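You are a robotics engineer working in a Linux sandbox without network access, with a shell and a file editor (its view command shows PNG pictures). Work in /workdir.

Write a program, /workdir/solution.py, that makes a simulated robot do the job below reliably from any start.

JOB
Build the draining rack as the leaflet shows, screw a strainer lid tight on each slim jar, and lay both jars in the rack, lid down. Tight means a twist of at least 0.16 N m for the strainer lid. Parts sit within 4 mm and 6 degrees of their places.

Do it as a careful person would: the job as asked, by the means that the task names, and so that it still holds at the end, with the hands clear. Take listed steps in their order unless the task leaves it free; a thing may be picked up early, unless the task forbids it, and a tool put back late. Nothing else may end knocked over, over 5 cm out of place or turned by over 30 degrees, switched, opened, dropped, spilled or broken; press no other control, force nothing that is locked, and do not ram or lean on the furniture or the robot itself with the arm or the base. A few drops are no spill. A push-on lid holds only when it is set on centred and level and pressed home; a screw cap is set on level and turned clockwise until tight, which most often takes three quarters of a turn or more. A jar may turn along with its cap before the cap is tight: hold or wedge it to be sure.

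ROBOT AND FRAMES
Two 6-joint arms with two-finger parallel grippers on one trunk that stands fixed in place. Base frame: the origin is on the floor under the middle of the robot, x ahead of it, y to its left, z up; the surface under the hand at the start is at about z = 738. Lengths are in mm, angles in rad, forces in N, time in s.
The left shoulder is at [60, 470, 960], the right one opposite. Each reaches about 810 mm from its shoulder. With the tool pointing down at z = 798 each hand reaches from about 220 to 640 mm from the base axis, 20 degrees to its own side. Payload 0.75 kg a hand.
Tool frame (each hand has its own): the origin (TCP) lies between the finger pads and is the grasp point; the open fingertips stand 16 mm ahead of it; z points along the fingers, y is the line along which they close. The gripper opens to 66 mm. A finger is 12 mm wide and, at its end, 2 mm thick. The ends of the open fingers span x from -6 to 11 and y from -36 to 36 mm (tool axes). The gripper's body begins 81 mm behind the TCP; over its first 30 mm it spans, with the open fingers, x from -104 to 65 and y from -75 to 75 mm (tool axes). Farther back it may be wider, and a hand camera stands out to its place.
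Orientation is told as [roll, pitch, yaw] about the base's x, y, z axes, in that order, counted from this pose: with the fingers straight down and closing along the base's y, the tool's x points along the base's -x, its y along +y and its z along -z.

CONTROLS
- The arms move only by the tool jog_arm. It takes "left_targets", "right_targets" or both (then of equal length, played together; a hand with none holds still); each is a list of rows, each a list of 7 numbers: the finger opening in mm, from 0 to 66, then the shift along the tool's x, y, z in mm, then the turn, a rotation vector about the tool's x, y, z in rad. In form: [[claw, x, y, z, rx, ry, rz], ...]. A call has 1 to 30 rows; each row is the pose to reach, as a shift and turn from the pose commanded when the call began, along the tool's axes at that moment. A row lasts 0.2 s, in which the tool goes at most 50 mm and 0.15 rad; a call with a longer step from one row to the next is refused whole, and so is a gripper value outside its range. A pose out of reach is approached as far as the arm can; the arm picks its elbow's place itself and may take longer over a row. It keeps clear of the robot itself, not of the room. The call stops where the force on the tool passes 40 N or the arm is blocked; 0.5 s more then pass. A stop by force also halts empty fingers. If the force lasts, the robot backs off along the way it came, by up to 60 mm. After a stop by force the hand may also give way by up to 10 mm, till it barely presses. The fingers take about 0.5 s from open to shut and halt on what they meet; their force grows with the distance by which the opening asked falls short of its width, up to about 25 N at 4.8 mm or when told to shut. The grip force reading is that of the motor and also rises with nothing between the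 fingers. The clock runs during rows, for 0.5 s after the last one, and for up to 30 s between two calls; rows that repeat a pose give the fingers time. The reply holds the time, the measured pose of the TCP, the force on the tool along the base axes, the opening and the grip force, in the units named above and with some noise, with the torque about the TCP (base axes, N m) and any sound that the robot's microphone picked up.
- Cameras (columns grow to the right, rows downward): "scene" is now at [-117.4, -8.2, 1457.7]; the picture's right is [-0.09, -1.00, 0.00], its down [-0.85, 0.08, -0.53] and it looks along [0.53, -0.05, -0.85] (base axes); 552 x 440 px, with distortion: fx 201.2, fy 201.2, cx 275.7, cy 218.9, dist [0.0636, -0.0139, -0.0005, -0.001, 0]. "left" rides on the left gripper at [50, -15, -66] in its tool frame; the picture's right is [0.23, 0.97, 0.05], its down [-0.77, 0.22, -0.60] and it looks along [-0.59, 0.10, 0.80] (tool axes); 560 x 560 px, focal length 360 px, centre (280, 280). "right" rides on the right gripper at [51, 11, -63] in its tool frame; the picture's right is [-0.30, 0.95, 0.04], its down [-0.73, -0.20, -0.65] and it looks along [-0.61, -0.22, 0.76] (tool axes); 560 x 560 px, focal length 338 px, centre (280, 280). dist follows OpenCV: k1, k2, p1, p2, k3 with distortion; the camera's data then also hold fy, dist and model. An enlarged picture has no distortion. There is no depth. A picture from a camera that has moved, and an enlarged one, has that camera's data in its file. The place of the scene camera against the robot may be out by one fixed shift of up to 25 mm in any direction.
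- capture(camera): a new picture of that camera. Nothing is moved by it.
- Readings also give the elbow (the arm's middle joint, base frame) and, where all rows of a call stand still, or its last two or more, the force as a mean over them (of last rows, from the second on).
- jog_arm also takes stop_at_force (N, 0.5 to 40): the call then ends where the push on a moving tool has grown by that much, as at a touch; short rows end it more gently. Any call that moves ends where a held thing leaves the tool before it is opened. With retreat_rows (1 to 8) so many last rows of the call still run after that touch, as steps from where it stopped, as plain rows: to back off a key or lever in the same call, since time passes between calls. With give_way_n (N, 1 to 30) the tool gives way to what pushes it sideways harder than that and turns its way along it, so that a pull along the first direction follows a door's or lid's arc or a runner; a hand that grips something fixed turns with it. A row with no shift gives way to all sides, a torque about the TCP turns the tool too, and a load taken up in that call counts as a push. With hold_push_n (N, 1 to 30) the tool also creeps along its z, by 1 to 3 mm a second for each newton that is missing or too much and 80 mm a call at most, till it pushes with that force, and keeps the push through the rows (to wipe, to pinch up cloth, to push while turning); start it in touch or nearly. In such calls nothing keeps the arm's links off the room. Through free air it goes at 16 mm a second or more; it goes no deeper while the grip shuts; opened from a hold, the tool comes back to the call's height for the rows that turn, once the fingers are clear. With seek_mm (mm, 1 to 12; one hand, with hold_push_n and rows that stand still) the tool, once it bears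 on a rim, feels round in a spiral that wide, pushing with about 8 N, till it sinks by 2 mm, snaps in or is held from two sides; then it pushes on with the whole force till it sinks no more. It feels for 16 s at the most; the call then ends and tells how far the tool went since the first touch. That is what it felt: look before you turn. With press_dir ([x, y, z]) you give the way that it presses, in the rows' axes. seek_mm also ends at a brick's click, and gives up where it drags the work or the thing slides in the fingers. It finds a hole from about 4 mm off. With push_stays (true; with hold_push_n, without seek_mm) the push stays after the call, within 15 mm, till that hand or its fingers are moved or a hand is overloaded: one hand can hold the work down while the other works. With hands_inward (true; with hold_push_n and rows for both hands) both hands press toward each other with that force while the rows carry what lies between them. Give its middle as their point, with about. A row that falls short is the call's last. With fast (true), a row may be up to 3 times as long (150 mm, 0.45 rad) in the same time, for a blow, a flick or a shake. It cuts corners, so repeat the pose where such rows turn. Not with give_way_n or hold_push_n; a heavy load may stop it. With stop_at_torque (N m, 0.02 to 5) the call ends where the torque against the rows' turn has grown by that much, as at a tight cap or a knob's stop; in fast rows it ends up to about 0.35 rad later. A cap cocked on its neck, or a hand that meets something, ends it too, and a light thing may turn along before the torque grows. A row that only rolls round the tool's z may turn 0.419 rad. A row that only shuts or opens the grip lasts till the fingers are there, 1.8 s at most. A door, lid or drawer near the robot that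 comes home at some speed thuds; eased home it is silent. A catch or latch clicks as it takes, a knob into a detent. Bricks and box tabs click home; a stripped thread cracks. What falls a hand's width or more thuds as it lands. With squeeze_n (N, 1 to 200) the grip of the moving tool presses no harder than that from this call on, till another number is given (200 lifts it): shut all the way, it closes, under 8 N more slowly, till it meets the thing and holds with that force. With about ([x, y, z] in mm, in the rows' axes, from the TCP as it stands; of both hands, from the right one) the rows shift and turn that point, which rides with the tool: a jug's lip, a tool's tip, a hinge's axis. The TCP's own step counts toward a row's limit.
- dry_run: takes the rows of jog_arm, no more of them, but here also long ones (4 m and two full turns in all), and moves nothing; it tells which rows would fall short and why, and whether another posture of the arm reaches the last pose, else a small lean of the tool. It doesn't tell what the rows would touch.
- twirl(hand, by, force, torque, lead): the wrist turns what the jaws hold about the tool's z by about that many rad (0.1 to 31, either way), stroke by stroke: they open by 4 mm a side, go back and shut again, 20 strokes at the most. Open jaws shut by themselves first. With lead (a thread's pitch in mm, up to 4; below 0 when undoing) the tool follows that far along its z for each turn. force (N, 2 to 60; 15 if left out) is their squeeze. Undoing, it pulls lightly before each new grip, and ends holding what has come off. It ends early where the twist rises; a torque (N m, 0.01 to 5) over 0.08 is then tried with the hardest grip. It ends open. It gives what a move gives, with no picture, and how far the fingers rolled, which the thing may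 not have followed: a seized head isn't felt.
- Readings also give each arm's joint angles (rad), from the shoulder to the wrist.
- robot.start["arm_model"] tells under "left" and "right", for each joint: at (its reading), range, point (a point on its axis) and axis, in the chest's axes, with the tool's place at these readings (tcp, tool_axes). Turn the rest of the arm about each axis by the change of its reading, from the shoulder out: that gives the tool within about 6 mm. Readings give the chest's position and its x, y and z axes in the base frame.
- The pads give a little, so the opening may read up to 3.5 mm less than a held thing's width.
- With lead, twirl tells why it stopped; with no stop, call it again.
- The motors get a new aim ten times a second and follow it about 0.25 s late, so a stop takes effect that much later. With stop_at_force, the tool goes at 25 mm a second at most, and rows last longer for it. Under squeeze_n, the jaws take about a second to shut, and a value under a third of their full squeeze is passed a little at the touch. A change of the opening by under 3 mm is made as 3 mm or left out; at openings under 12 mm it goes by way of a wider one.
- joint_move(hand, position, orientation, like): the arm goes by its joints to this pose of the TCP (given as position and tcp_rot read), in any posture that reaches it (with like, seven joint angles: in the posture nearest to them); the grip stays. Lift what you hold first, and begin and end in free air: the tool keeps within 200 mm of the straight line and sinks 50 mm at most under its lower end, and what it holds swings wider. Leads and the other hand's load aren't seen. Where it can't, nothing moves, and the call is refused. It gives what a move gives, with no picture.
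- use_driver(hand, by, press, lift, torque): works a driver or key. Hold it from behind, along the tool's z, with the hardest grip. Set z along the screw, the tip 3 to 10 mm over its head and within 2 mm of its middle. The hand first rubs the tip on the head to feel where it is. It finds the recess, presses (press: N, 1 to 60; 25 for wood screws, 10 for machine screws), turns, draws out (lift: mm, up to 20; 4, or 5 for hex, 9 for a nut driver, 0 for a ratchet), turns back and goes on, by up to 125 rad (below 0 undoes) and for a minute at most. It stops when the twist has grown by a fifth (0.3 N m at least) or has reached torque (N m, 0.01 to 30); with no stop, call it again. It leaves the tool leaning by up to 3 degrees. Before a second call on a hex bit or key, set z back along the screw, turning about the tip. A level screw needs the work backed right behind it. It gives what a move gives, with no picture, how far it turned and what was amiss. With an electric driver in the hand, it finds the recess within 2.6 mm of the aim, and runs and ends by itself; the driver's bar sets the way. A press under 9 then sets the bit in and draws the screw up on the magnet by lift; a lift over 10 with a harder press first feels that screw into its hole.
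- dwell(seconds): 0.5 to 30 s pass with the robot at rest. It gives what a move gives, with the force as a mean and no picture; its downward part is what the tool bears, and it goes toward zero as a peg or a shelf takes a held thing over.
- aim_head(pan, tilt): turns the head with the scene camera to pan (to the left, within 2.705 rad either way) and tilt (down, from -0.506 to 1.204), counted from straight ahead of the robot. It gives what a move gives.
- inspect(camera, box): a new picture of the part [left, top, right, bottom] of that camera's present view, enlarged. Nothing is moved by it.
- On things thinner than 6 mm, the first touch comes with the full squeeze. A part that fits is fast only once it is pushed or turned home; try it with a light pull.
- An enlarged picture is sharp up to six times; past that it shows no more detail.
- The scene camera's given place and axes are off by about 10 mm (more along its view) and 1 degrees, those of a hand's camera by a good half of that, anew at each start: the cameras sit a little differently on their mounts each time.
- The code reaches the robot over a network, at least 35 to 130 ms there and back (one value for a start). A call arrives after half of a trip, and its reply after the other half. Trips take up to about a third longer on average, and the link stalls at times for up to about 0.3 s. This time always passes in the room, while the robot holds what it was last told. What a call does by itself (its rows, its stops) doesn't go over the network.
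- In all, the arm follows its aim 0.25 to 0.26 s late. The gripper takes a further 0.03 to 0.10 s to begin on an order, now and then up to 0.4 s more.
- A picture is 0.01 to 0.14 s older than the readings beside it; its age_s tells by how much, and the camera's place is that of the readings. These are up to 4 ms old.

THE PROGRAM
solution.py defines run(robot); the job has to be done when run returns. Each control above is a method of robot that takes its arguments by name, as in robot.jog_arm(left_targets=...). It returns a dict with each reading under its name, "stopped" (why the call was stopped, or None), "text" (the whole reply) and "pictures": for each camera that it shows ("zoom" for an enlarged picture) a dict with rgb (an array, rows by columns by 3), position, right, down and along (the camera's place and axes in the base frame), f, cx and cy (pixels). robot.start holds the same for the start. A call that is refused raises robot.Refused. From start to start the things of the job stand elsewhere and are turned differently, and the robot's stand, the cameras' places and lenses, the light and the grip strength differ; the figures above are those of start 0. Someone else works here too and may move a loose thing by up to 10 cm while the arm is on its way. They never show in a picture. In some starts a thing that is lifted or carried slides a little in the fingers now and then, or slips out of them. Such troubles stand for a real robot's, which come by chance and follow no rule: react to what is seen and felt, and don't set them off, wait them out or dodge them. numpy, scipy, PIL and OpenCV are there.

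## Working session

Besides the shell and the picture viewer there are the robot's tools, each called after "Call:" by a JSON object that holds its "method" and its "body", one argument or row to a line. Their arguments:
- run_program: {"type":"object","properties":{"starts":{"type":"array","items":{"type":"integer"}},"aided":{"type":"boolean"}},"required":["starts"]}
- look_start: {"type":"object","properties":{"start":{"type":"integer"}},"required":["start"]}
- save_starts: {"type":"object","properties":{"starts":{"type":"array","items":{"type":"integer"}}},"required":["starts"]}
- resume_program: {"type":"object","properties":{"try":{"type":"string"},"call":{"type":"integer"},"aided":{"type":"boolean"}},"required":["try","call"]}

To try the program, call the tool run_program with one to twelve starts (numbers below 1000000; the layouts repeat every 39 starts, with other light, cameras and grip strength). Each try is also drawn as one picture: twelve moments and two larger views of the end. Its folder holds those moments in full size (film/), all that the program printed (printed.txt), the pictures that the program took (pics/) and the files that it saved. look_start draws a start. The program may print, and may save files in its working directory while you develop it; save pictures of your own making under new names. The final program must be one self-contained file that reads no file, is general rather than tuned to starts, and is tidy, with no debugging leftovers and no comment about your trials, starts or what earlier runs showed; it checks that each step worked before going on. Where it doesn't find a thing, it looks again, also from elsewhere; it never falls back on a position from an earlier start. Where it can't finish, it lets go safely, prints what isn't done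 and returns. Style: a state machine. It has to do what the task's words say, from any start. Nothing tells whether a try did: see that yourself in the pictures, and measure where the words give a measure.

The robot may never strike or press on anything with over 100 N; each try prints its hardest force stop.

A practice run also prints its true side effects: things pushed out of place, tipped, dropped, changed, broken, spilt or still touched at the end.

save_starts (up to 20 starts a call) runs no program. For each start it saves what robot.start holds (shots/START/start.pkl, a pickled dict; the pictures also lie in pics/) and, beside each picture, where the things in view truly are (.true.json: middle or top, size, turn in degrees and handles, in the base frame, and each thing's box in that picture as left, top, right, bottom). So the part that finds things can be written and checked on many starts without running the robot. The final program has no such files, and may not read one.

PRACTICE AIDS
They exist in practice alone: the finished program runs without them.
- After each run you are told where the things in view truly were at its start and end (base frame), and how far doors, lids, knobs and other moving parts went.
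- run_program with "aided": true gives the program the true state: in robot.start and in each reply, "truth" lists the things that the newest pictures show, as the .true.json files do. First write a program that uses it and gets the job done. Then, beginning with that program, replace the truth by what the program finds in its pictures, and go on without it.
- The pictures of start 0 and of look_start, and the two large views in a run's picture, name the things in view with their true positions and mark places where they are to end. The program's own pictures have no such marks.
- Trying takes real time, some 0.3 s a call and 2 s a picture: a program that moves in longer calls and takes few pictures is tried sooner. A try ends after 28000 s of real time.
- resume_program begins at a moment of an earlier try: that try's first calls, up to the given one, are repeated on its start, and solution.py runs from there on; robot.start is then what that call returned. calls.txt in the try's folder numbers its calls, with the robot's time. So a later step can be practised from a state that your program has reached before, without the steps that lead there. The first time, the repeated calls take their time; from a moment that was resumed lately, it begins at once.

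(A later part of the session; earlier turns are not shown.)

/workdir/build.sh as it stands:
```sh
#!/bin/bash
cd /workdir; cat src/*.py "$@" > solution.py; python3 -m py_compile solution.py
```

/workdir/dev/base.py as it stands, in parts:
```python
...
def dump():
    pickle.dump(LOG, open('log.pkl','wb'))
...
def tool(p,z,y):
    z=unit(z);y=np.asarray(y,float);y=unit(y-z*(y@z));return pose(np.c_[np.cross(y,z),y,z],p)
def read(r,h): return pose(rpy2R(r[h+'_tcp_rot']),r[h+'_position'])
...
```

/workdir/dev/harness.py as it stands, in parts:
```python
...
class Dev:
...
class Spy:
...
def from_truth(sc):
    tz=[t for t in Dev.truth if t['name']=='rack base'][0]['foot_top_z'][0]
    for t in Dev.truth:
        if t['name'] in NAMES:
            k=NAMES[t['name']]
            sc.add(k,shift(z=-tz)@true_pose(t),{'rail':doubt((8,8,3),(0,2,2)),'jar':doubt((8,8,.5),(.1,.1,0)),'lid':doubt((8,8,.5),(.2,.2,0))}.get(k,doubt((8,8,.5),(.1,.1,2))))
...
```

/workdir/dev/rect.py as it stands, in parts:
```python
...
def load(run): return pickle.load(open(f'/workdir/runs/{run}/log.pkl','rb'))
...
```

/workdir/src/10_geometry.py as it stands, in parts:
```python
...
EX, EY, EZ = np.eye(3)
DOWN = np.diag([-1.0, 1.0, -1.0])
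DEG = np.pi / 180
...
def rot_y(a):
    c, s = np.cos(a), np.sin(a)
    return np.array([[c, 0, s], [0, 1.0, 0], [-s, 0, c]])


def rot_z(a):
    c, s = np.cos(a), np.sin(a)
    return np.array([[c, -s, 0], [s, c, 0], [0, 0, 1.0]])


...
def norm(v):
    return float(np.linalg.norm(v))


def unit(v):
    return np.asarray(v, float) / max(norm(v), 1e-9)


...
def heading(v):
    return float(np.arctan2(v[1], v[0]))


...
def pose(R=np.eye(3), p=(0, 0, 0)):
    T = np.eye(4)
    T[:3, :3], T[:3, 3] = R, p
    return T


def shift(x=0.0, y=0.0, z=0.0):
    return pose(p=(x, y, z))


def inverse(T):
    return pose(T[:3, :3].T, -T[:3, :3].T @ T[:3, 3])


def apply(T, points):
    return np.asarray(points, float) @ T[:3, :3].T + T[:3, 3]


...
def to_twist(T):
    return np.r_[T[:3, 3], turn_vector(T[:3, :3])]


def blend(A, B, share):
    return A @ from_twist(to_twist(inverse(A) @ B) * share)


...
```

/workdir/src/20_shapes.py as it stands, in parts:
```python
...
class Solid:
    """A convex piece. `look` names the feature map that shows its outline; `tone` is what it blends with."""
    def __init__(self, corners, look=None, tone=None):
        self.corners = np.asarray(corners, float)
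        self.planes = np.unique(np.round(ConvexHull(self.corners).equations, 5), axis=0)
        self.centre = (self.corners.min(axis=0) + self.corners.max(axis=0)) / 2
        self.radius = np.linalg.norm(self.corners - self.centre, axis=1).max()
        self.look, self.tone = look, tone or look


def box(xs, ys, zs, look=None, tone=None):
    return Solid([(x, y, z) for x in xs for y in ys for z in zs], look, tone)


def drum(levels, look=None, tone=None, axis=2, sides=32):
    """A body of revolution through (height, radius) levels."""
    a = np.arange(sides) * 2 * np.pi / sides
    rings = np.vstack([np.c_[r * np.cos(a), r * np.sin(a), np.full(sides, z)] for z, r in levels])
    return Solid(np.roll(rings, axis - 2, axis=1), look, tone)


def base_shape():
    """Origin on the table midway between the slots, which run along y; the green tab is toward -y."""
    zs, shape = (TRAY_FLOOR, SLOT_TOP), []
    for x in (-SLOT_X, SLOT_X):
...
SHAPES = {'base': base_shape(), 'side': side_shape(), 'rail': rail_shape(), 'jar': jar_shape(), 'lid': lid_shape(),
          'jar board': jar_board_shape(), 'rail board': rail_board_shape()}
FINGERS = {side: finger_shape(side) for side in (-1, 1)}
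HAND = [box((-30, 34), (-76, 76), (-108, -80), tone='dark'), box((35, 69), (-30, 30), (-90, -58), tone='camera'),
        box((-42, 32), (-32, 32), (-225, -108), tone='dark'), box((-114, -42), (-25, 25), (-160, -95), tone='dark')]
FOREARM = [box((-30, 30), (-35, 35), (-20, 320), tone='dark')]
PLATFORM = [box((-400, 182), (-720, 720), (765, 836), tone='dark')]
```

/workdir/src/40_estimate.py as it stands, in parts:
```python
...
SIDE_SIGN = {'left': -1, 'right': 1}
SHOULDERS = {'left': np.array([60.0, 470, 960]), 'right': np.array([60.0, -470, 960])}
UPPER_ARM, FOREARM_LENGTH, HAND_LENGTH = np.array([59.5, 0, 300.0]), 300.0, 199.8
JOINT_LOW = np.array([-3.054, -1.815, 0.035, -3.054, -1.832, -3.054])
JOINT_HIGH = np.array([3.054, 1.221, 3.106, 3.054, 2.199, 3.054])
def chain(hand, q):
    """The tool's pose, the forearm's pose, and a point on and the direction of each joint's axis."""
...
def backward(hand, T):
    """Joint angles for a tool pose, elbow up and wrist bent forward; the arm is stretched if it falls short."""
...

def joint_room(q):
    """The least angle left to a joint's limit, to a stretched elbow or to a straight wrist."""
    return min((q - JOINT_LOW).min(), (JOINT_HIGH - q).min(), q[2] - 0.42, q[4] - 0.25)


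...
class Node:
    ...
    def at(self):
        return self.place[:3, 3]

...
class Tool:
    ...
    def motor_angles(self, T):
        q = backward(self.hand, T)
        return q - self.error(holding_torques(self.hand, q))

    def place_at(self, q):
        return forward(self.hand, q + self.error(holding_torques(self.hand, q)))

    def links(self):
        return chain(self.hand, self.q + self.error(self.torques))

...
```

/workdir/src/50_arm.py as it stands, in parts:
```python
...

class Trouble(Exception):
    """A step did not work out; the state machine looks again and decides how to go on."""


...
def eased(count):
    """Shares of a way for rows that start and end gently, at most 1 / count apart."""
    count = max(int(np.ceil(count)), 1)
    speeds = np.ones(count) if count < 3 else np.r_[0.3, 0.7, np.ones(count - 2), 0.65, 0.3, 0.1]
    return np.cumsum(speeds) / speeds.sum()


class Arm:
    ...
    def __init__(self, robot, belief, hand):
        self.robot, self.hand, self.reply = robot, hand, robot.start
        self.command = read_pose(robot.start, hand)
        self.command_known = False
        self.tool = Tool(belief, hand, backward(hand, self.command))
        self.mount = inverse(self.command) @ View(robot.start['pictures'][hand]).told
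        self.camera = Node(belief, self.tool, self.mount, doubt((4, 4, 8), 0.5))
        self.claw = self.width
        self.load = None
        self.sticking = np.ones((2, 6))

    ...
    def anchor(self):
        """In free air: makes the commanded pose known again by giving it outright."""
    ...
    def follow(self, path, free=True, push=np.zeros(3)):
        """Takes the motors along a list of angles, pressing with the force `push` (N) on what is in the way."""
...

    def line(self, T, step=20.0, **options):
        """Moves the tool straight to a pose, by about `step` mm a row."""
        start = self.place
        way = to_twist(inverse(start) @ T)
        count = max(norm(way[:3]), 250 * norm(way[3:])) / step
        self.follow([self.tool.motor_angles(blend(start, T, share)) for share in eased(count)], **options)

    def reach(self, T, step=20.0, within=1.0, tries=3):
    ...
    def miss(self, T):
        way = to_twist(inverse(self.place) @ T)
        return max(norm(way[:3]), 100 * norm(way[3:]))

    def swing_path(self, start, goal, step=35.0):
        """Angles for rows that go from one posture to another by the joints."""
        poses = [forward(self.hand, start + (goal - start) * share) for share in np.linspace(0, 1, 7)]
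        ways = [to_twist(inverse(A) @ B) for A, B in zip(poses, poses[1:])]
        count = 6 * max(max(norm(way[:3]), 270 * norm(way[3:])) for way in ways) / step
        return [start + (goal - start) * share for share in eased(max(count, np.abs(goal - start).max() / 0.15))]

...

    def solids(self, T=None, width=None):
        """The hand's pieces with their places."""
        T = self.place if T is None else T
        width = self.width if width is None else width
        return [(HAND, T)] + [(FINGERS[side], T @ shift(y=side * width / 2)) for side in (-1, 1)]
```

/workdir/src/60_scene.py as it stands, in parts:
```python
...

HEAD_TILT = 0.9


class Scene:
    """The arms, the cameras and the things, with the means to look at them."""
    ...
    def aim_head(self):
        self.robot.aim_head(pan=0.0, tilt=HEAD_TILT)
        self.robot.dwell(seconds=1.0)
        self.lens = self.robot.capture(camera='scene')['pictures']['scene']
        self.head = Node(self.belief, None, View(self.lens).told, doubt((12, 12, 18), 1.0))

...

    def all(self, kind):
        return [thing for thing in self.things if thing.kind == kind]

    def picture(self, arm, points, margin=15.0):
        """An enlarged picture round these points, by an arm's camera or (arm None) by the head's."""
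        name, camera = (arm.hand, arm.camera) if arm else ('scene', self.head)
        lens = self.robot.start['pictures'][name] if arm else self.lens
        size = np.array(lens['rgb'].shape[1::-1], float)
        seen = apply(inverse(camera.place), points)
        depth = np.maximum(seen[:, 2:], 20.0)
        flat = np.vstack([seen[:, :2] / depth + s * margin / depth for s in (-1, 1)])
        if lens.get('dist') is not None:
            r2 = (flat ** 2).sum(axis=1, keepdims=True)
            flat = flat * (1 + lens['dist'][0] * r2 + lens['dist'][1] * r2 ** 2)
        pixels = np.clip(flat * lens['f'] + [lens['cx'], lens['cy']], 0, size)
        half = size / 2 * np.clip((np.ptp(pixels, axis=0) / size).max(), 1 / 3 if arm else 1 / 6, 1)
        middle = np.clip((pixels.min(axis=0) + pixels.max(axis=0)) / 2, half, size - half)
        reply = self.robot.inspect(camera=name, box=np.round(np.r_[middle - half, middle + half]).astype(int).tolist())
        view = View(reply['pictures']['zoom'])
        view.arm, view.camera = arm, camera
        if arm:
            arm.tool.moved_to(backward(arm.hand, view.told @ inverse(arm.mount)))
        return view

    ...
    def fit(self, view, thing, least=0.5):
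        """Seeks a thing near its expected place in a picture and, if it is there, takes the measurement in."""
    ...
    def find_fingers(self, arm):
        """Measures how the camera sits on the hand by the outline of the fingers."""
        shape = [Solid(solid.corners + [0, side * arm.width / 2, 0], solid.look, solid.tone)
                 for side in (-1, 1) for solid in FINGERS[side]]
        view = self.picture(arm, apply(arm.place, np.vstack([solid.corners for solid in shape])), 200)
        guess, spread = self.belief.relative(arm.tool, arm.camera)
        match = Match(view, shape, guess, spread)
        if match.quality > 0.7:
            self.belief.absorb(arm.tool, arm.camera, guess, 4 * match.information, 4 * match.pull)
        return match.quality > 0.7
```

View /workdir/pics/a.png

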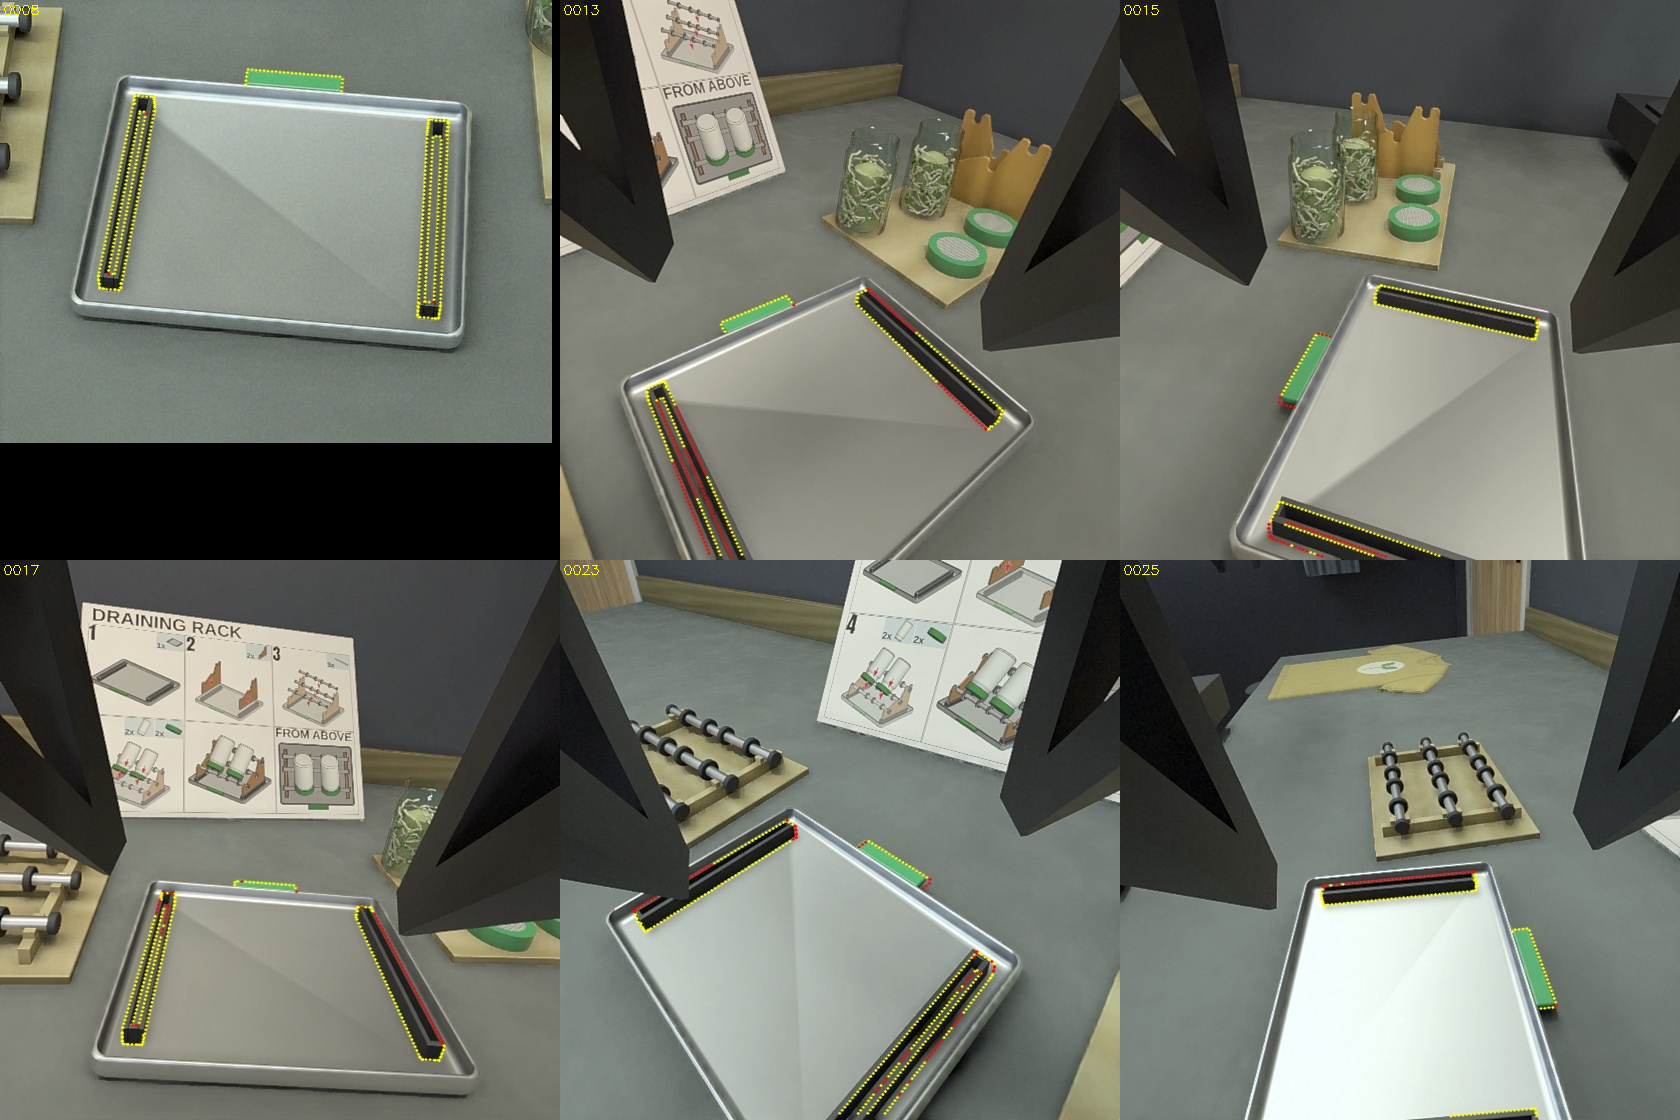

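```bash
cd /workdir && python - <<'EOF'
import re
def sub(f,a,b,n=1):
    s=open(f).read(); assert a in s,(f,a); open(f,'w').write(s.replace(a,b,n))
sub('src/20_shapes.py','''        self.look, self.tone = look, tone or look
''','''        self.look, self.tone = look, tone or look

    def gaps(self, T, points):
        """About how far points lie outside the piece when it has the pose T."""
        return (apply(inverse(T), points) @ self.planes[:, :3].T + self.planes[:, 3]).max(axis=-1)


def cloud(shape, spacing):
    """Points strewn over the surface of a shape."""
    points = []
    for solid in shape:
        for a, b, c in solid.corners[ConvexHull(solid.corners).simplices]:
            n = int(max(norm(a - b), norm(b - c), norm(c - a)) / spacing) + 1
            points += [a + ((b - a) * i + (c - a) * j) / n for i in range(n + 1) for j in range(n + 1 - i)]
    points = np.vstack([solid.corners for solid in shape] + [points])
    return points[np.unique(np.round(points / spacing), axis=0, return_index=True)[1]]
''')
sub('src/20_shapes.py','''PLATFORM = [box((-400, 182), (-720, 720), (765, 836), tone='dark')]
''','''PLATFORM = [box((-400, 182), (-720, 720), (772, 836), tone='dark')]
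CLOUDS = {kind: cloud(shape, 9) for kind, shape in SHAPES.items()}
HULLS = {kind: Solid(np.vstack([solid.corners for solid in shape])) for kind, shape in SHAPES.items()}
FINGER_CLOUDS = {side: cloud(shape, 7) for side, shape in FINGERS.items()}
HAND_CLOUD, FOREARM_CLOUD = cloud(HAND, 16), cloud(FOREARM, 30)
''')
sub('src/40_estimate.py','''def joint_room(q):''','''def within_reach(hand, T):
    """The pose, drawn level toward the shoulder as far as the arm needs it."""
    wrist = T[:3, 3] - HAND_LENGTH * T[:3, 2] - SHOULDERS[hand]
    excess = norm(wrist[:2]) - np.sqrt(WRIST_REACH ** 2 - wrist[2] ** 2)
    return shift(*-max(excess, 0) * unit(wrist[:2])) @ T


def joint_room(q):''')
sub('src/40_estimate.py','''JOINT_LOW =''','''WRIST_REACH = 598.0
JOINT_LOW =''')
sub('src/50_arm.py','''    def solids(self, T=None, width=None):''','''    def points(self, T, width=None):
        """Points on the forearm, the hand and its load when the tool has this pose."""
        width = self.width if width is None else width
        points = [apply(T, HAND_CLOUD), apply(chain(self.hand, backward(self.hand, T))[1], FOREARM_CLOUD)]
        points += [apply(T @ shift(y=side * width / 2), FINGER_CLOUDS[side]) for side in (-1, 1)]
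        if self.load:
            points.append(apply(T @ self.load.T, CLOUDS[self.load.kind]))
        return np.vstack(points)

    def solids(self, T=None, width=None):''')
s=open('src/60_scene.py').read().rstrip('\n')+'''

    def clearance(self, points, arm=None, but=()):
        """The least distance from these points to the things, the robot's platform and the other arm."""
        solids = [(solid, np.eye(4)) for solid in PLATFORM]
        for thing in self.things:
            if thing not in but and thing.parent is not (arm and arm.tool):
                pieces = thing.shape if 'board' in thing.kind else [HULLS[thing.kind]]
                solids += [(solid, thing.place) for solid in pieces]
        for other in self.arms:
            if arm and other is not arm:
                solids += [(solid, T) for shape, T in other.solids() + [(FOREARM, other.tool.links()[1])] for solid in shape]
        least = AMPLE
        for solid, T in solids:
            near = points[np.linalg.norm(points - apply(T, solid.centre), axis=1) < solid.radius + least]
            if len(near):
                least = min(least, solid.gaps(T, near).min())
        return least

    def room(self, arm, T, width=None, but=()):
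        """How far the arm keeps from everything, the table included, when the tool has this pose."""
        points = arm.points(T, width)
        return min(self.clearance(points, arm, but), points[:, 2].min() - self.table.at[2] + 10)

    def travel(self, arm, T, speed=35.0):
        """Takes the tool to a pose: straight up as far as needed, across by the joints, and straight down."""
        start, best = arm.place, None
        wanted = min(AMPLE, self.room(arm, start), self.room(arm, T)) - 3
        for rise in (0, 40, 80, 120, 170, 230):
            top = min(start[2, 3], T[2, 3]) + rise
            high = [within_reach(arm.hand, shift(z=top - end[2, 3]) @ end) if top > end[2, 3] else end for end in (start, T)]
            across = arm.swing_path(*[arm.tool.motor_angles(end) for end in high], speed)
            least = min(self.room(arm, place) for place in [high[0]] + [arm.tool.place_at(q) for q in across])
            if best is None or least > best[0] + 2:
                best = least, arm.line_path(start, high[0], 25.0) + across + arm.line_path(high[1], T, 25.0)
            if least >= (AMPLE - 3 if rise else max(wanted, 8)):
                break
        if best[0] < min(wanted, 5):
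            raise Trouble('there is no free way for the %s hand' % arm.hand)
        arm.follow(best[1])

    def park(self, arm):
        sign = SIDE_SIGN[arm.hand]
        T = pose(rot_z(0.5 * sign) @ DOWN, (290, -470 * sign, self.table.at[2] + 270))
        if arm.miss(T) > 25:
            self.travel(arm, T, 45.0)
        arm.anchor()

    def viewpoint(self, arm, target, bearing, slope, distance):
        """The tool's pose from which its camera looks down at a target along this bearing."""
        sight = rot_z(bearing) @ rot_y(slope) @ EX
        R = rot_z(bearing) @ rot_y(slope - 65 * DEG) @ DOWN
        return within_reach(arm.hand, pose(R, target - distance * sight - R @ arm.mount[:3, 3]))

    def calibrate(self, arm):
        """Learns the arm's errors and its camera's mount by looking at the things from several sides."""
        base, board = self.all('base')[0], self.all('rail board' if arm is self.left else 'jar board')[0]
        for target, aside, slope in ((board, 0, 62), (board, -1.7, 65), (board, 1.7, 65),
                                     (base, 0.7, 58), (base, 0, 50), (base, -0.7, 42)):
            bearing = heading(target.at - SHOULDERS[arm.hand]) + aside * SIDE_SIGN[arm.hand]
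            self.travel(arm, self.viewpoint(arm, target.at, bearing, slope * DEG, 270 / np.sin(slope * DEG)), 45.0)
            if target is board and not aside:
                self.find_fingers(arm)
            view = self.picture(arm)
            for thing in sorted(self.things, key=lambda thing: CLEAREST.index(thing.kind)):
                self.fit(view, thing)


'''
open('src/60_scene.py','w').write(s)
sub('src/60_scene.py','HEAD_TILT = 0.9\n','''HEAD_TILT = 0.9
AMPLE = 30.0
CLEAREST = ('lid', 'rail', 'base', 'side', 'jar', 'jar board', 'rail board')
''')
sub('src/60_scene.py','''    def picture(self, arm, points, margin=15.0):''','''    def picture(self, arm, points=None, margin=15.0):''')
sub('src/60_scene.py','''        seen = apply(inverse(camera.place), points)
        depth = np.maximum(seen[:, 2:], 20.0)
        flat = np.vstack([seen[:, :2] / depth + s * margin / depth for s in (-1, 1)])
        if lens.get('dist') is not None:
            r2 = (flat ** 2).sum(axis=1, keepdims=True)
            flat = flat * (1 + lens['dist'][0] * r2 + lens['dist'][1] * r2 ** 2)
        pixels = np.clip(flat * lens['f'] + [lens['cx'], lens['cy']], 0, size)
''','''        pixels = np.array([(0, 0), size])
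        if points is not None:
            seen = apply(inverse(camera.place), points)
            depth = np.maximum(seen[:, 2:], 20.0)
            flat = np.vstack([seen[:, :2] / depth + s * margin / depth for s in (-1, 1)])
            if lens.get('dist') is not None:
                r2 = (flat ** 2).sum(axis=1, keepdims=True)
                flat = flat * (1 + lens['dist'][0] * r2 + lens['dist'][1] * r2 ** 2)
            pixels = np.clip(flat * lens['f'] + [lens['cx'], lens['cy']], 0, size)
''')
sub('src/60_scene.py','''        view = self.picture(arm, apply(arm.place, np.vstack([solid.corners for solid in shape])), 200)
''','''        view = self.picture(arm)
''')
sub('src/50_arm.py','''    def line(self, T, step=20.0, **options):
        """Moves the tool straight to a pose, by about `step` mm a row."""
        start = self.place
        way = to_twist(inverse(start) @ T)
        count = max(norm(way[:3]), 250 * norm(way[3:])) / step
        self.follow([self.tool.motor_angles(blend(start, T, share)) for share in eased(count)], **options)
''','''    def line_path(self, start, goal, step):
        """Angles for rows that go straight from one pose to another, by about `step` mm a row."""
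        way = to_twist(inverse(start) @ goal)
        count = max(norm(way[:3]), 250 * norm(way[3:])) / step
        return [self.tool.motor_angles(blend(start, goal, share)) for share in eased(count)]

    def line(self, T, step=20.0, **options):
        self.follow(self.line_path(self.place, T, step), **options)
''')
EOF
cat > dev/sub.py <<'EOF'
def sub(f,a,b,n=1):
    f='/workdir/'+f; s=open(f).read(); assert a in s,(f,a); open(f,'w').write(s.replace(a,b,n))
EOF
cat > dev/e9.py <<'EOF'
def run(robot):
    robot=Spy(robot);sc=Scene(robot);rec=[]
    Dev.quiet=True
    def picture(arm,*a,**k):
        v=Scene.picture(sc,arm,*a,**k)
        rec.append(dict(hand=arm and arm.hand,pic=dict(rgb=v.rgb.astype(np.uint8),f=v.f,cx=v.centre[0]+.5,cy=v.centre[1]+.5,right=v.told[:3,0],down=v.told[:3,1],along=v.told[:3,2],position=v.told[:3,3]),qs=[a.tool.q for a in sc.arms]));return v
    sc.picture=picture;sc.fit=lambda *a:True
    for arm in sc.arms: arm.anchor();sc.park(arm)
    sc.aim_head();from_truth(sc);base=sc.all('base')[0]
    for y in (0,-300,300): sc.picture(None,np.array([[380,y-170,740],[650,y+170,850]]),0)
    sc.picture(None,np.array([[220,-560,740],[220,480,740],[750,0,850]]),0)
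    for arm in sc.arms: sc.calibrate(arm);sc.park(arm)
    pickle.dump(dict(start=robot.start,lens=sc.lens,truth=Dev.truth,rec=rec),open('cal.pkl','wb'))
EOF
./build.sh dev/harness.py dev/e9.py
```

```text
(no output)
```

Call:
{"method": "run_program", "body": {
  "starts": [1,2,4,5,8,11],
  "aided": true
}}

```text
start 1: the program ran to its end; ended at 78 s after 41 calls; force stops 0; side effects: none; picture: runs/011_start1/film.png
truly, at the start (base frame, mm): rack base middle [510.0, -45.0, 751.0], turned 173.0 degrees; rack rail middle [461.0, 211.0, 768.0], turned -9.0 degrees; rack rail middle [516.0, 203.0, 768.0], turned -23.0 degrees; rack rail middle [570.0, 195.0, 768.0], turned -9.0 degrees; rack side middle [492.0, -432.0, 800.0], turned 85.0 degrees; slim jar middle [536.0, -263.0, 803.0], turned -91.0 degrees; rack side middle [489.0, -477.0, 800.0], turned 85.0 degrees; slim jar middle [543.0, -384.0, 803.0], turned 131.0 degrees; strainer lid middle [450.0, -276.0, 757.0], turned 179.0 degrees; strainer lid middle [437.0, -377.0, 757.0], turned -95.0 degrees; jar board middle [498.0, -363.0, 752.0], turned -95.0 degrees; rail board middle [515.0, 203.0, 755.0], turned -99.0 degrees
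truly, at the end (base frame, mm): rack base middle [510.0, -45.0, 751.0], turned 173.0 degrees; rack rail middle [461.0, 211.0, 768.0], turned -9.0 degrees; rack rail middle [516.0, 203.0, 768.0], turned -23.0 degrees; rack rail middle [570.0, 195.0, 768.0], turned -9.0 degrees; rack side middle [492.0, -432.0, 800.0], turned 85.0 degrees; slim jar middle [536.0, -263.0, 803.0], turned -91.0 degrees; rack side middle [489.0, -477.0, 800.0], turned 85.0 degrees; slim jar middle [543.0, -384.0, 803.0], turned 131.0 degrees; strainer lid middle [450.0, -276.0, 757.0], turned 179.0 degrees; strainer lid middle [437.0, -377.0, 757.0], turned -95.0 degrees; jar board middle [498.0, -363.0, 752.0], turned -95.0 degrees; rail board middle [515.0, 203.0, 755.0], turned -99.0 degrees

start 2: the program ran to its end; ended at 75 s after 41 calls; force stops 0; side effects: none; picture: runs/011_start2/film.png
truly, at the start (base frame, mm): rack base middle [437.0, -12.0, 743.0], turned 85.0 degrees; rack rail middle [453.0, 250.0, 760.0], turned -1.0 degrees; rack rail middle [508.0, 249.0, 760.0], turned -1.0 degrees; rack rail middle [563.0, 248.0, 760.0], turned 179.0 degrees; rack side middle [526.0, -356.0, 792.0], turned 95.0 degrees; slim jar middle [572.0, -197.0, 795.0], turned -105.0 degrees; rack side middle [523.0, -402.0, 792.0], turned -86.0 degrees; slim jar middle [554.0, -288.0, 795.0], turned -18.0 degrees; strainer lid middle [473.0, -232.0, 749.0], turned 76.0 degrees; strainer lid middle [478.0, -314.0, 749.0], turned -3.0 degrees; jar board middle [521.0, -303.0, 744.0], turned -91.0 degrees; rail board middle [507.0, 249.0, 747.0], turned -91.0 degrees
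truly, at the end (base frame, mm): rack base middle [437.0, -12.0, 743.0], turned 85.0 degrees; rack rail middle [453.0, 250.0, 760.0], turned -1.0 degrees; rack rail middle [508.0, 249.0, 760.0], turned -1.0 degrees; rack rail middle [563.0, 248.0, 760.0], turned 179.0 degrees; rack side middle [526.0, -356.0, 792.0], turned 95.0 degrees; slim jar middle [572.0, -197.0, 795.0], turned -105.0 degrees; rack side middle [523.0, -402.0, 792.0], turned -86.0 degrees; slim jar middle [554.0, -288.0, 795.0], turned -18.0 degrees; strainer lid middle [473.0, -232.0, 749.0], turned 76.0 degrees; strainer lid middle [478.0, -314.0, 749.0], turned -3.0 degrees; jar board middle [521.0, -303.0, 744.0], turned -91.0 degrees; rail board middle [507.0, 249.0, 747.0], turned -91.0 degrees

start 4: the program crashed; ended at 1 s after 2 calls; force stops 0; side effects: none; picture: runs/011_start4/film.png
truly, at the start (base frame, mm): rack base middle [450.0, -3.0, 760.0], turned -77.0 degrees; rack rail middle [392.0, 263.0, 777.0], turned 9.0 degrees; rack rail middle [446.0, 271.0, 777.0], turned 9.0 degrees; rack rail middle [500.0, 280.0, 777.0], turned 9.0 degrees; rack side middle [503.0, -384.0, 809.0], turned 83.0 degrees; slim jar middle [549.0, -211.0, 812.0], turned 126.0 degrees; rack side middle [485.0, -400.0, 809.0], turned 82.0 degrees; slim jar middle [528.0, -321.0, 812.0], turned -70.0 degrees; strainer lid middle [478.0, -197.0, 766.0], turned 53.0 degrees; strainer lid middle [466.0, -289.0, 766.0], turned -106.0 degrees; jar board middle [506.0, -300.0, 761.0], turned -97.0 degrees; rail board middle [445.0, 271.0, 764.0], turned -81.0 degrees
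truly, at the end (base frame, mm): rack base middle [450.0, -3.0, 760.0], turned -77.0 degrees; rack rail middle [392.0, 263.0, 777.0], turned 9.0 degrees; rack rail middle [446.0, 271.0, 777.0], turned 9.0 degrees; rack rail middle [500.0, 280.0, 777.0], turned 9.0 degrees; rack side middle [503.0, -384.0, 809.0], turned 83.0 degrees; slim jar middle [549.0, -211.0, 812.0], turned 126.0 degrees; rack side middle [485.0, -400.0, 809.0], turned 82.0 degrees; slim jar middle [528.0, -321.0, 812.0], turned -70.0 degrees; strainer lid middle [478.0, -197.0, 766.0], turned 53.0 degrees; strainer lid middle [466.0, -289.0, 766.0], turned -106.0 degrees; jar board middle [506.0, -300.0, 761.0], turned -97.0 degrees; rail board middle [445.0, 271.0, 764.0], turned -81.0 degrees
Traceback (most recent call last):
  File "solution.py", line 1023, in run
    for arm in sc.arms: arm.anchor();sc.park(arm)
                                     ~~~~~~~^^^^^
  File "solution.py", line 941, in park
    self.travel(arm, T, 45.0)
    ~~~~~~~~~~~^^^^^^^^^^^^^^
  File "solution.py", line 935, in travel
    arm.follow(best[1])
    ~~~~~~~~~~^^^^^^^^^
  File "solution.py", line 746, in follow
    stopped = self.send(commands + commands[-1:] * 2)
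  File "solution.py", line 725, in send
    self.note(self.robot.jog_arm(**{self.hand + '_targets': rows}, **options))
              ~~~~~~~~~~~~~~~~~~^^^^^^^^^^^^^^^^^^^^^^^^^^^^^^^^^^^^^^^^^^^^^
  File "solution.py", line 975, in g
    r=f(**kw); Dev.n+=1; Dev.t=r.get('t',Dev.t)
Refused: 66.1 is not a number from 0 to 66

start 5: the program crashed; ended at 1 s after 2 calls; force stops 0; side effects: none; picture: runs/011_start5/film.png
truly, at the start (base frame, mm): rack base middle [558.0, -7.0, 751.0], turned -102.0 degrees; rack rail middle [452.0, 274.0, 768.0], turned -16.0 degrees; rack rail middle [505.0, 259.0, 768.0], turned -3.0 degrees; rack rail middle [558.0, 244.0, 768.0], turned -16.0 degrees; rack side middle [565.0, -386.0, 801.0], turned 108.0 degrees; slim jar middle [550.0, -212.0, 803.0], turned -149.0 degrees; rack side middle [569.0, -415.0, 801.0], turned 103.0 degrees; slim jar middle [596.0, -285.0, 803.0], turned -124.0 degrees; strainer lid middle [464.0, -224.0, 757.0], turned 46.0 degrees; strainer lid middle [490.0, -302.0, 757.0], turned 91.0 degrees; jar board middle [543.0, -303.0, 752.0], turned -77.0 degrees; rail board middle [504.0, 259.0, 755.0], turned -106.0 degrees
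truly, at the end (base frame, mm): rack base middle [558.0, -7.0, 751.0], turned -102.0 degrees; rack rail middle [452.0, 274.0, 768.0], turned -16.0 degrees; rack rail middle [505.0, 259.0, 768.0], turned -3.0 degrees; rack rail middle [558.0, 244.0, 768.0], turned -16.0 degrees; rack side middle [565.0, -386.0, 801.0], turned 108.0 degrees; slim jar middle [550.0, -212.0, 803.0], turned -149.0 degrees; rack side middle [569.0, -415.0, 801.0], turned 103.0 degrees; slim jar middle [596.0, -285.0, 803.0], turned -124.0 degrees; strainer lid middle [464.0, -224.0, 757.0], turned 46.0 degrees; strainer lid middle [490.0, -302.0, 757.0], turned 91.0 degrees; jar board middle [543.0, -303.0, 752.0], turned -77.0 degrees; rail board middle [504.0, 259.0, 755.0], turned -106.0 degrees
Traceback (most recent call last):
  File "solution.py", line 1023, in run
    for arm in sc.arms: arm.anchor();sc.park(arm)
                                     ~~~~~~~^^^^^
  File "solution.py", line 941, in park
    self.travel(arm, T, 45.0)
    ~~~~~~~~~~~^^^^^^^^^^^^^^
  File "solution.py", line 935, in travel
    arm.follow(best[1])
    ~~~~~~~~~~^^^^^^^^^
  File "solution.py", line 746, in follow
    stopped = self.send(commands + commands[-1:] * 2)
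  File "solution.py", line 725, in send
    self.note(self.robot.jog_arm(**{self.hand + '_targets': rows}, **options))
              ~~~~~~~~~~~~~~~~~~^^^^^^^^^^^^^^^^^^^^^^^^^^^^^^^^^^^^^^^^^^^^^
  File "solution.py", line 975, in g
    r=f(**kw); Dev.n+=1; Dev.t=r.get('t',Dev.t)
Refused: 66.1 is not a number from 0 to 66

start 8: the program crashed; ended at 13 s after 11 calls; force stops 0; side effects: none; picture: runs/011_start8/film.png
truly, at the start (base frame, mm): rack base middle [517.0, -23.0, 742.0], turned -99.0 degrees; rack rail middle [517.0, 237.0, 759.0], turned -1.0 degrees; rack rail middle [572.0, 236.0, 759.0], turned -1.0 degrees; rack rail middle [627.0, 236.0, 759.0], turned -1.0 degrees; rack side middle [577.0, -389.0, 792.0], turned 94.0 degrees; slim jar middle [606.0, -200.0, 794.0], turned -138.0 degrees; rack side middle [571.0, -421.0, 792.0], turned 91.0 degrees; slim jar middle [629.0, -307.0, 794.0], turned 150.0 degrees; strainer lid middle [506.0, -221.0, 748.0], turned 78.0 degrees; strainer lid middle [518.0, -331.0, 748.0], turned 152.0 degrees; jar board middle [570.0, -306.0, 743.0], turned -89.0 degrees
truly, at the end (base frame, mm): rack base middle [517.0, -23.0, 742.0], turned -99.0 degrees; rack rail middle [517.0, 237.0, 759.0], turned -1.0 degrees; rack rail middle [572.0, 236.0, 759.0], turned -1.0 degrees; rack rail middle [627.0, 236.0, 759.0], turned -1.0 degrees; rack side middle [577.0, -389.0, 792.0], turned 94.0 degrees; slim jar middle [606.0, -200.0, 794.0], turned -138.0 degrees; rack side middle [571.0, -421.0, 792.0], turned 91.0 degrees; slim jar middle [629.0, -307.0, 794.0], turned 150.0 degrees; strainer lid middle [506.0, -221.0, 748.0], turned 78.0 degrees; strainer lid middle [518.0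, -331.0, 748.0], turned 152.0 degrees; jar board middle [570.0, -306.0, 743.0], turned -89.0 degrees
Traceback (most recent call last):
  File "solution.py", line 1027, in run
    for arm in sc.arms: sc.calibrate(arm);sc.park(arm)
                        ~~~~~~~~~~~~^^^^^
  File "solution.py", line 952, in calibrate
    base, board = self.all('base')[0], self.all('rail board' if arm is self.left else 'jar board')[0]
                                       ~~~~~~~~~~~~~~~~~~~~~~~~~~~~~~~~~~~~~~~~~~~~~~~~~~~~~~~~~~~^^^
IndexError: list index out of range

start 11: the program crashed; ended at 44 s after 26 calls; force stops 0; side effects: none; picture: runs/011_start11/film.png
truly, at the start (base frame, mm): rack base middle [450.0, 41.0, 755.0], turned -176.0 degrees; rack rail middle [478.0, 320.0, 772.0], turned 2.0 degrees; rack rail middle [533.0, 322.0, 772.0], turned 2.0 degrees; rack rail middle [587.0, 324.0, 772.0], turned 2.0 degrees; rack side middle [591.0, -292.0, 805.0], turned 111.0 degrees; slim jar middle [573.0, -92.0, 807.0], turned 177.0 degrees; rack side middle [599.0, -323.0, 805.0], turned 108.0 degrees; slim jar middle [601.0, -210.0, 807.0], turned 25.0 degrees; strainer lid middle [508.0, -129.0, 761.0], turned -107.0 degrees; strainer lid middle [530.0, -221.0, 761.0], turned -89.0 degrees; jar board middle [563.0, -214.0, 756.0], turned -72.0 degrees; rail board middle [532.0, 322.0, 759.0], turned -88.0 degrees
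truly, at the end (base frame, mm): rack base middle [450.0, 41.0, 755.0], turned -176.0 degrees; rack rail middle [478.0, 320.0, 772.0], turned 2.0 degrees; rack rail middle [533.0, 322.0, 772.0], turned 2.0 degrees; rack rail middle [587.0, 324.0, 772.0], turned 2.0 degrees; rack side middle [591.0, -292.0, 805.0], turned 111.0 degrees; slim jar middle [573.0, -92.0, 807.0], turned 177.0 degrees; rack side middle [599.0, -323.0, 805.0], turned 108.0 degrees; slim jar middle [601.0, -210.0, 807.0], turned 25.0 degrees; strainer lid middle [508.0, -129.0, 761.0], turned -107.0 degrees; strainer lid middle [530.0, -221.0, 761.0], turned -89.0 degrees; rail board middle [532.0, 322.0, 759.0], turned -88.0 degrees
Traceback (most recent call last):
  File "solution.py", line 1027, in run
    for arm in sc.arms: sc.calibrate(arm);sc.park(arm)
                        ~~~~~~~~~~~~^^^^^
  File "solution.py", line 952, in calibrate
    base, board = self.all('base')[0], self.all('rail board' if arm is self.left else 'jar board')[0]
                                       ~~~~~~~~~~~~~~~~~~~~~~~~~~~~~~~~~~~~~~~~~~~~~~~~~~~~~~~~~~~^^^
IndexError: list index out of range
```

```bash
cd /workdir && python - <<'EOF'
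import sys; sys.path.insert(0,'dev')
from sub import sub
sub('src/50_arm.py','self.claw = self.width','self.claw = FULL_OPEN')
sub('src/50_arm.py','class Trouble','FULL_OPEN = 66.0\n\n\nclass Trouble')
sub('src/60_scene.py','''        base, board = self.all('base')[0], self.all('rail board' if arm is self.left else 'jar board')[0]
        for target, aside, slope in ((board, 0, 62), (board, -1.7, 65), (board, 1.7, 65),
                                     (base, 0.7, 58), (base, 0, 50), (base, -0.7, 42)):
            bearing = heading(target.at - SHOULDERS[arm.hand]) + aside * SIDE_SIGN[arm.hand]
            self.travel(arm, self.viewpoint(arm, target.at, bearing, slope * DEG, 270 / np.sin(slope * DEG)), 45.0)
            if target is board and not aside:''','''        base = self.all('base')[0].at
        own = np.mean([thing.at for thing in (self.all('rail') if arm is self.left else self.all('lid', 'jar', 'side'))], axis=0)
        for target, aside, slope in ((own, 0, 62), (own, -1.7, 65), (own, 1.7, 65),
                                     (base, 0.7, 58), (base, 0, 50), (base, -0.7, 42)):
            bearing = heading(target - SHOULDERS[arm.hand]) + aside * SIDE_SIGN[arm.hand]
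            self.travel(arm, self.viewpoint(arm, target, bearing, slope * DEG, 270 / np.sin(slope * DEG)), 45.0)
            if target is own and not aside:''')
sub('src/60_scene.py','''    def all(self, kind):
        return [thing for thing in self.things if thing.kind == kind]''','''    def all(self, *kinds):
        return [thing for thing in self.things if thing.kind in kinds]''')
EOF
./build.sh dev/harness.py dev/e9.py
```

```text
(no output)
```

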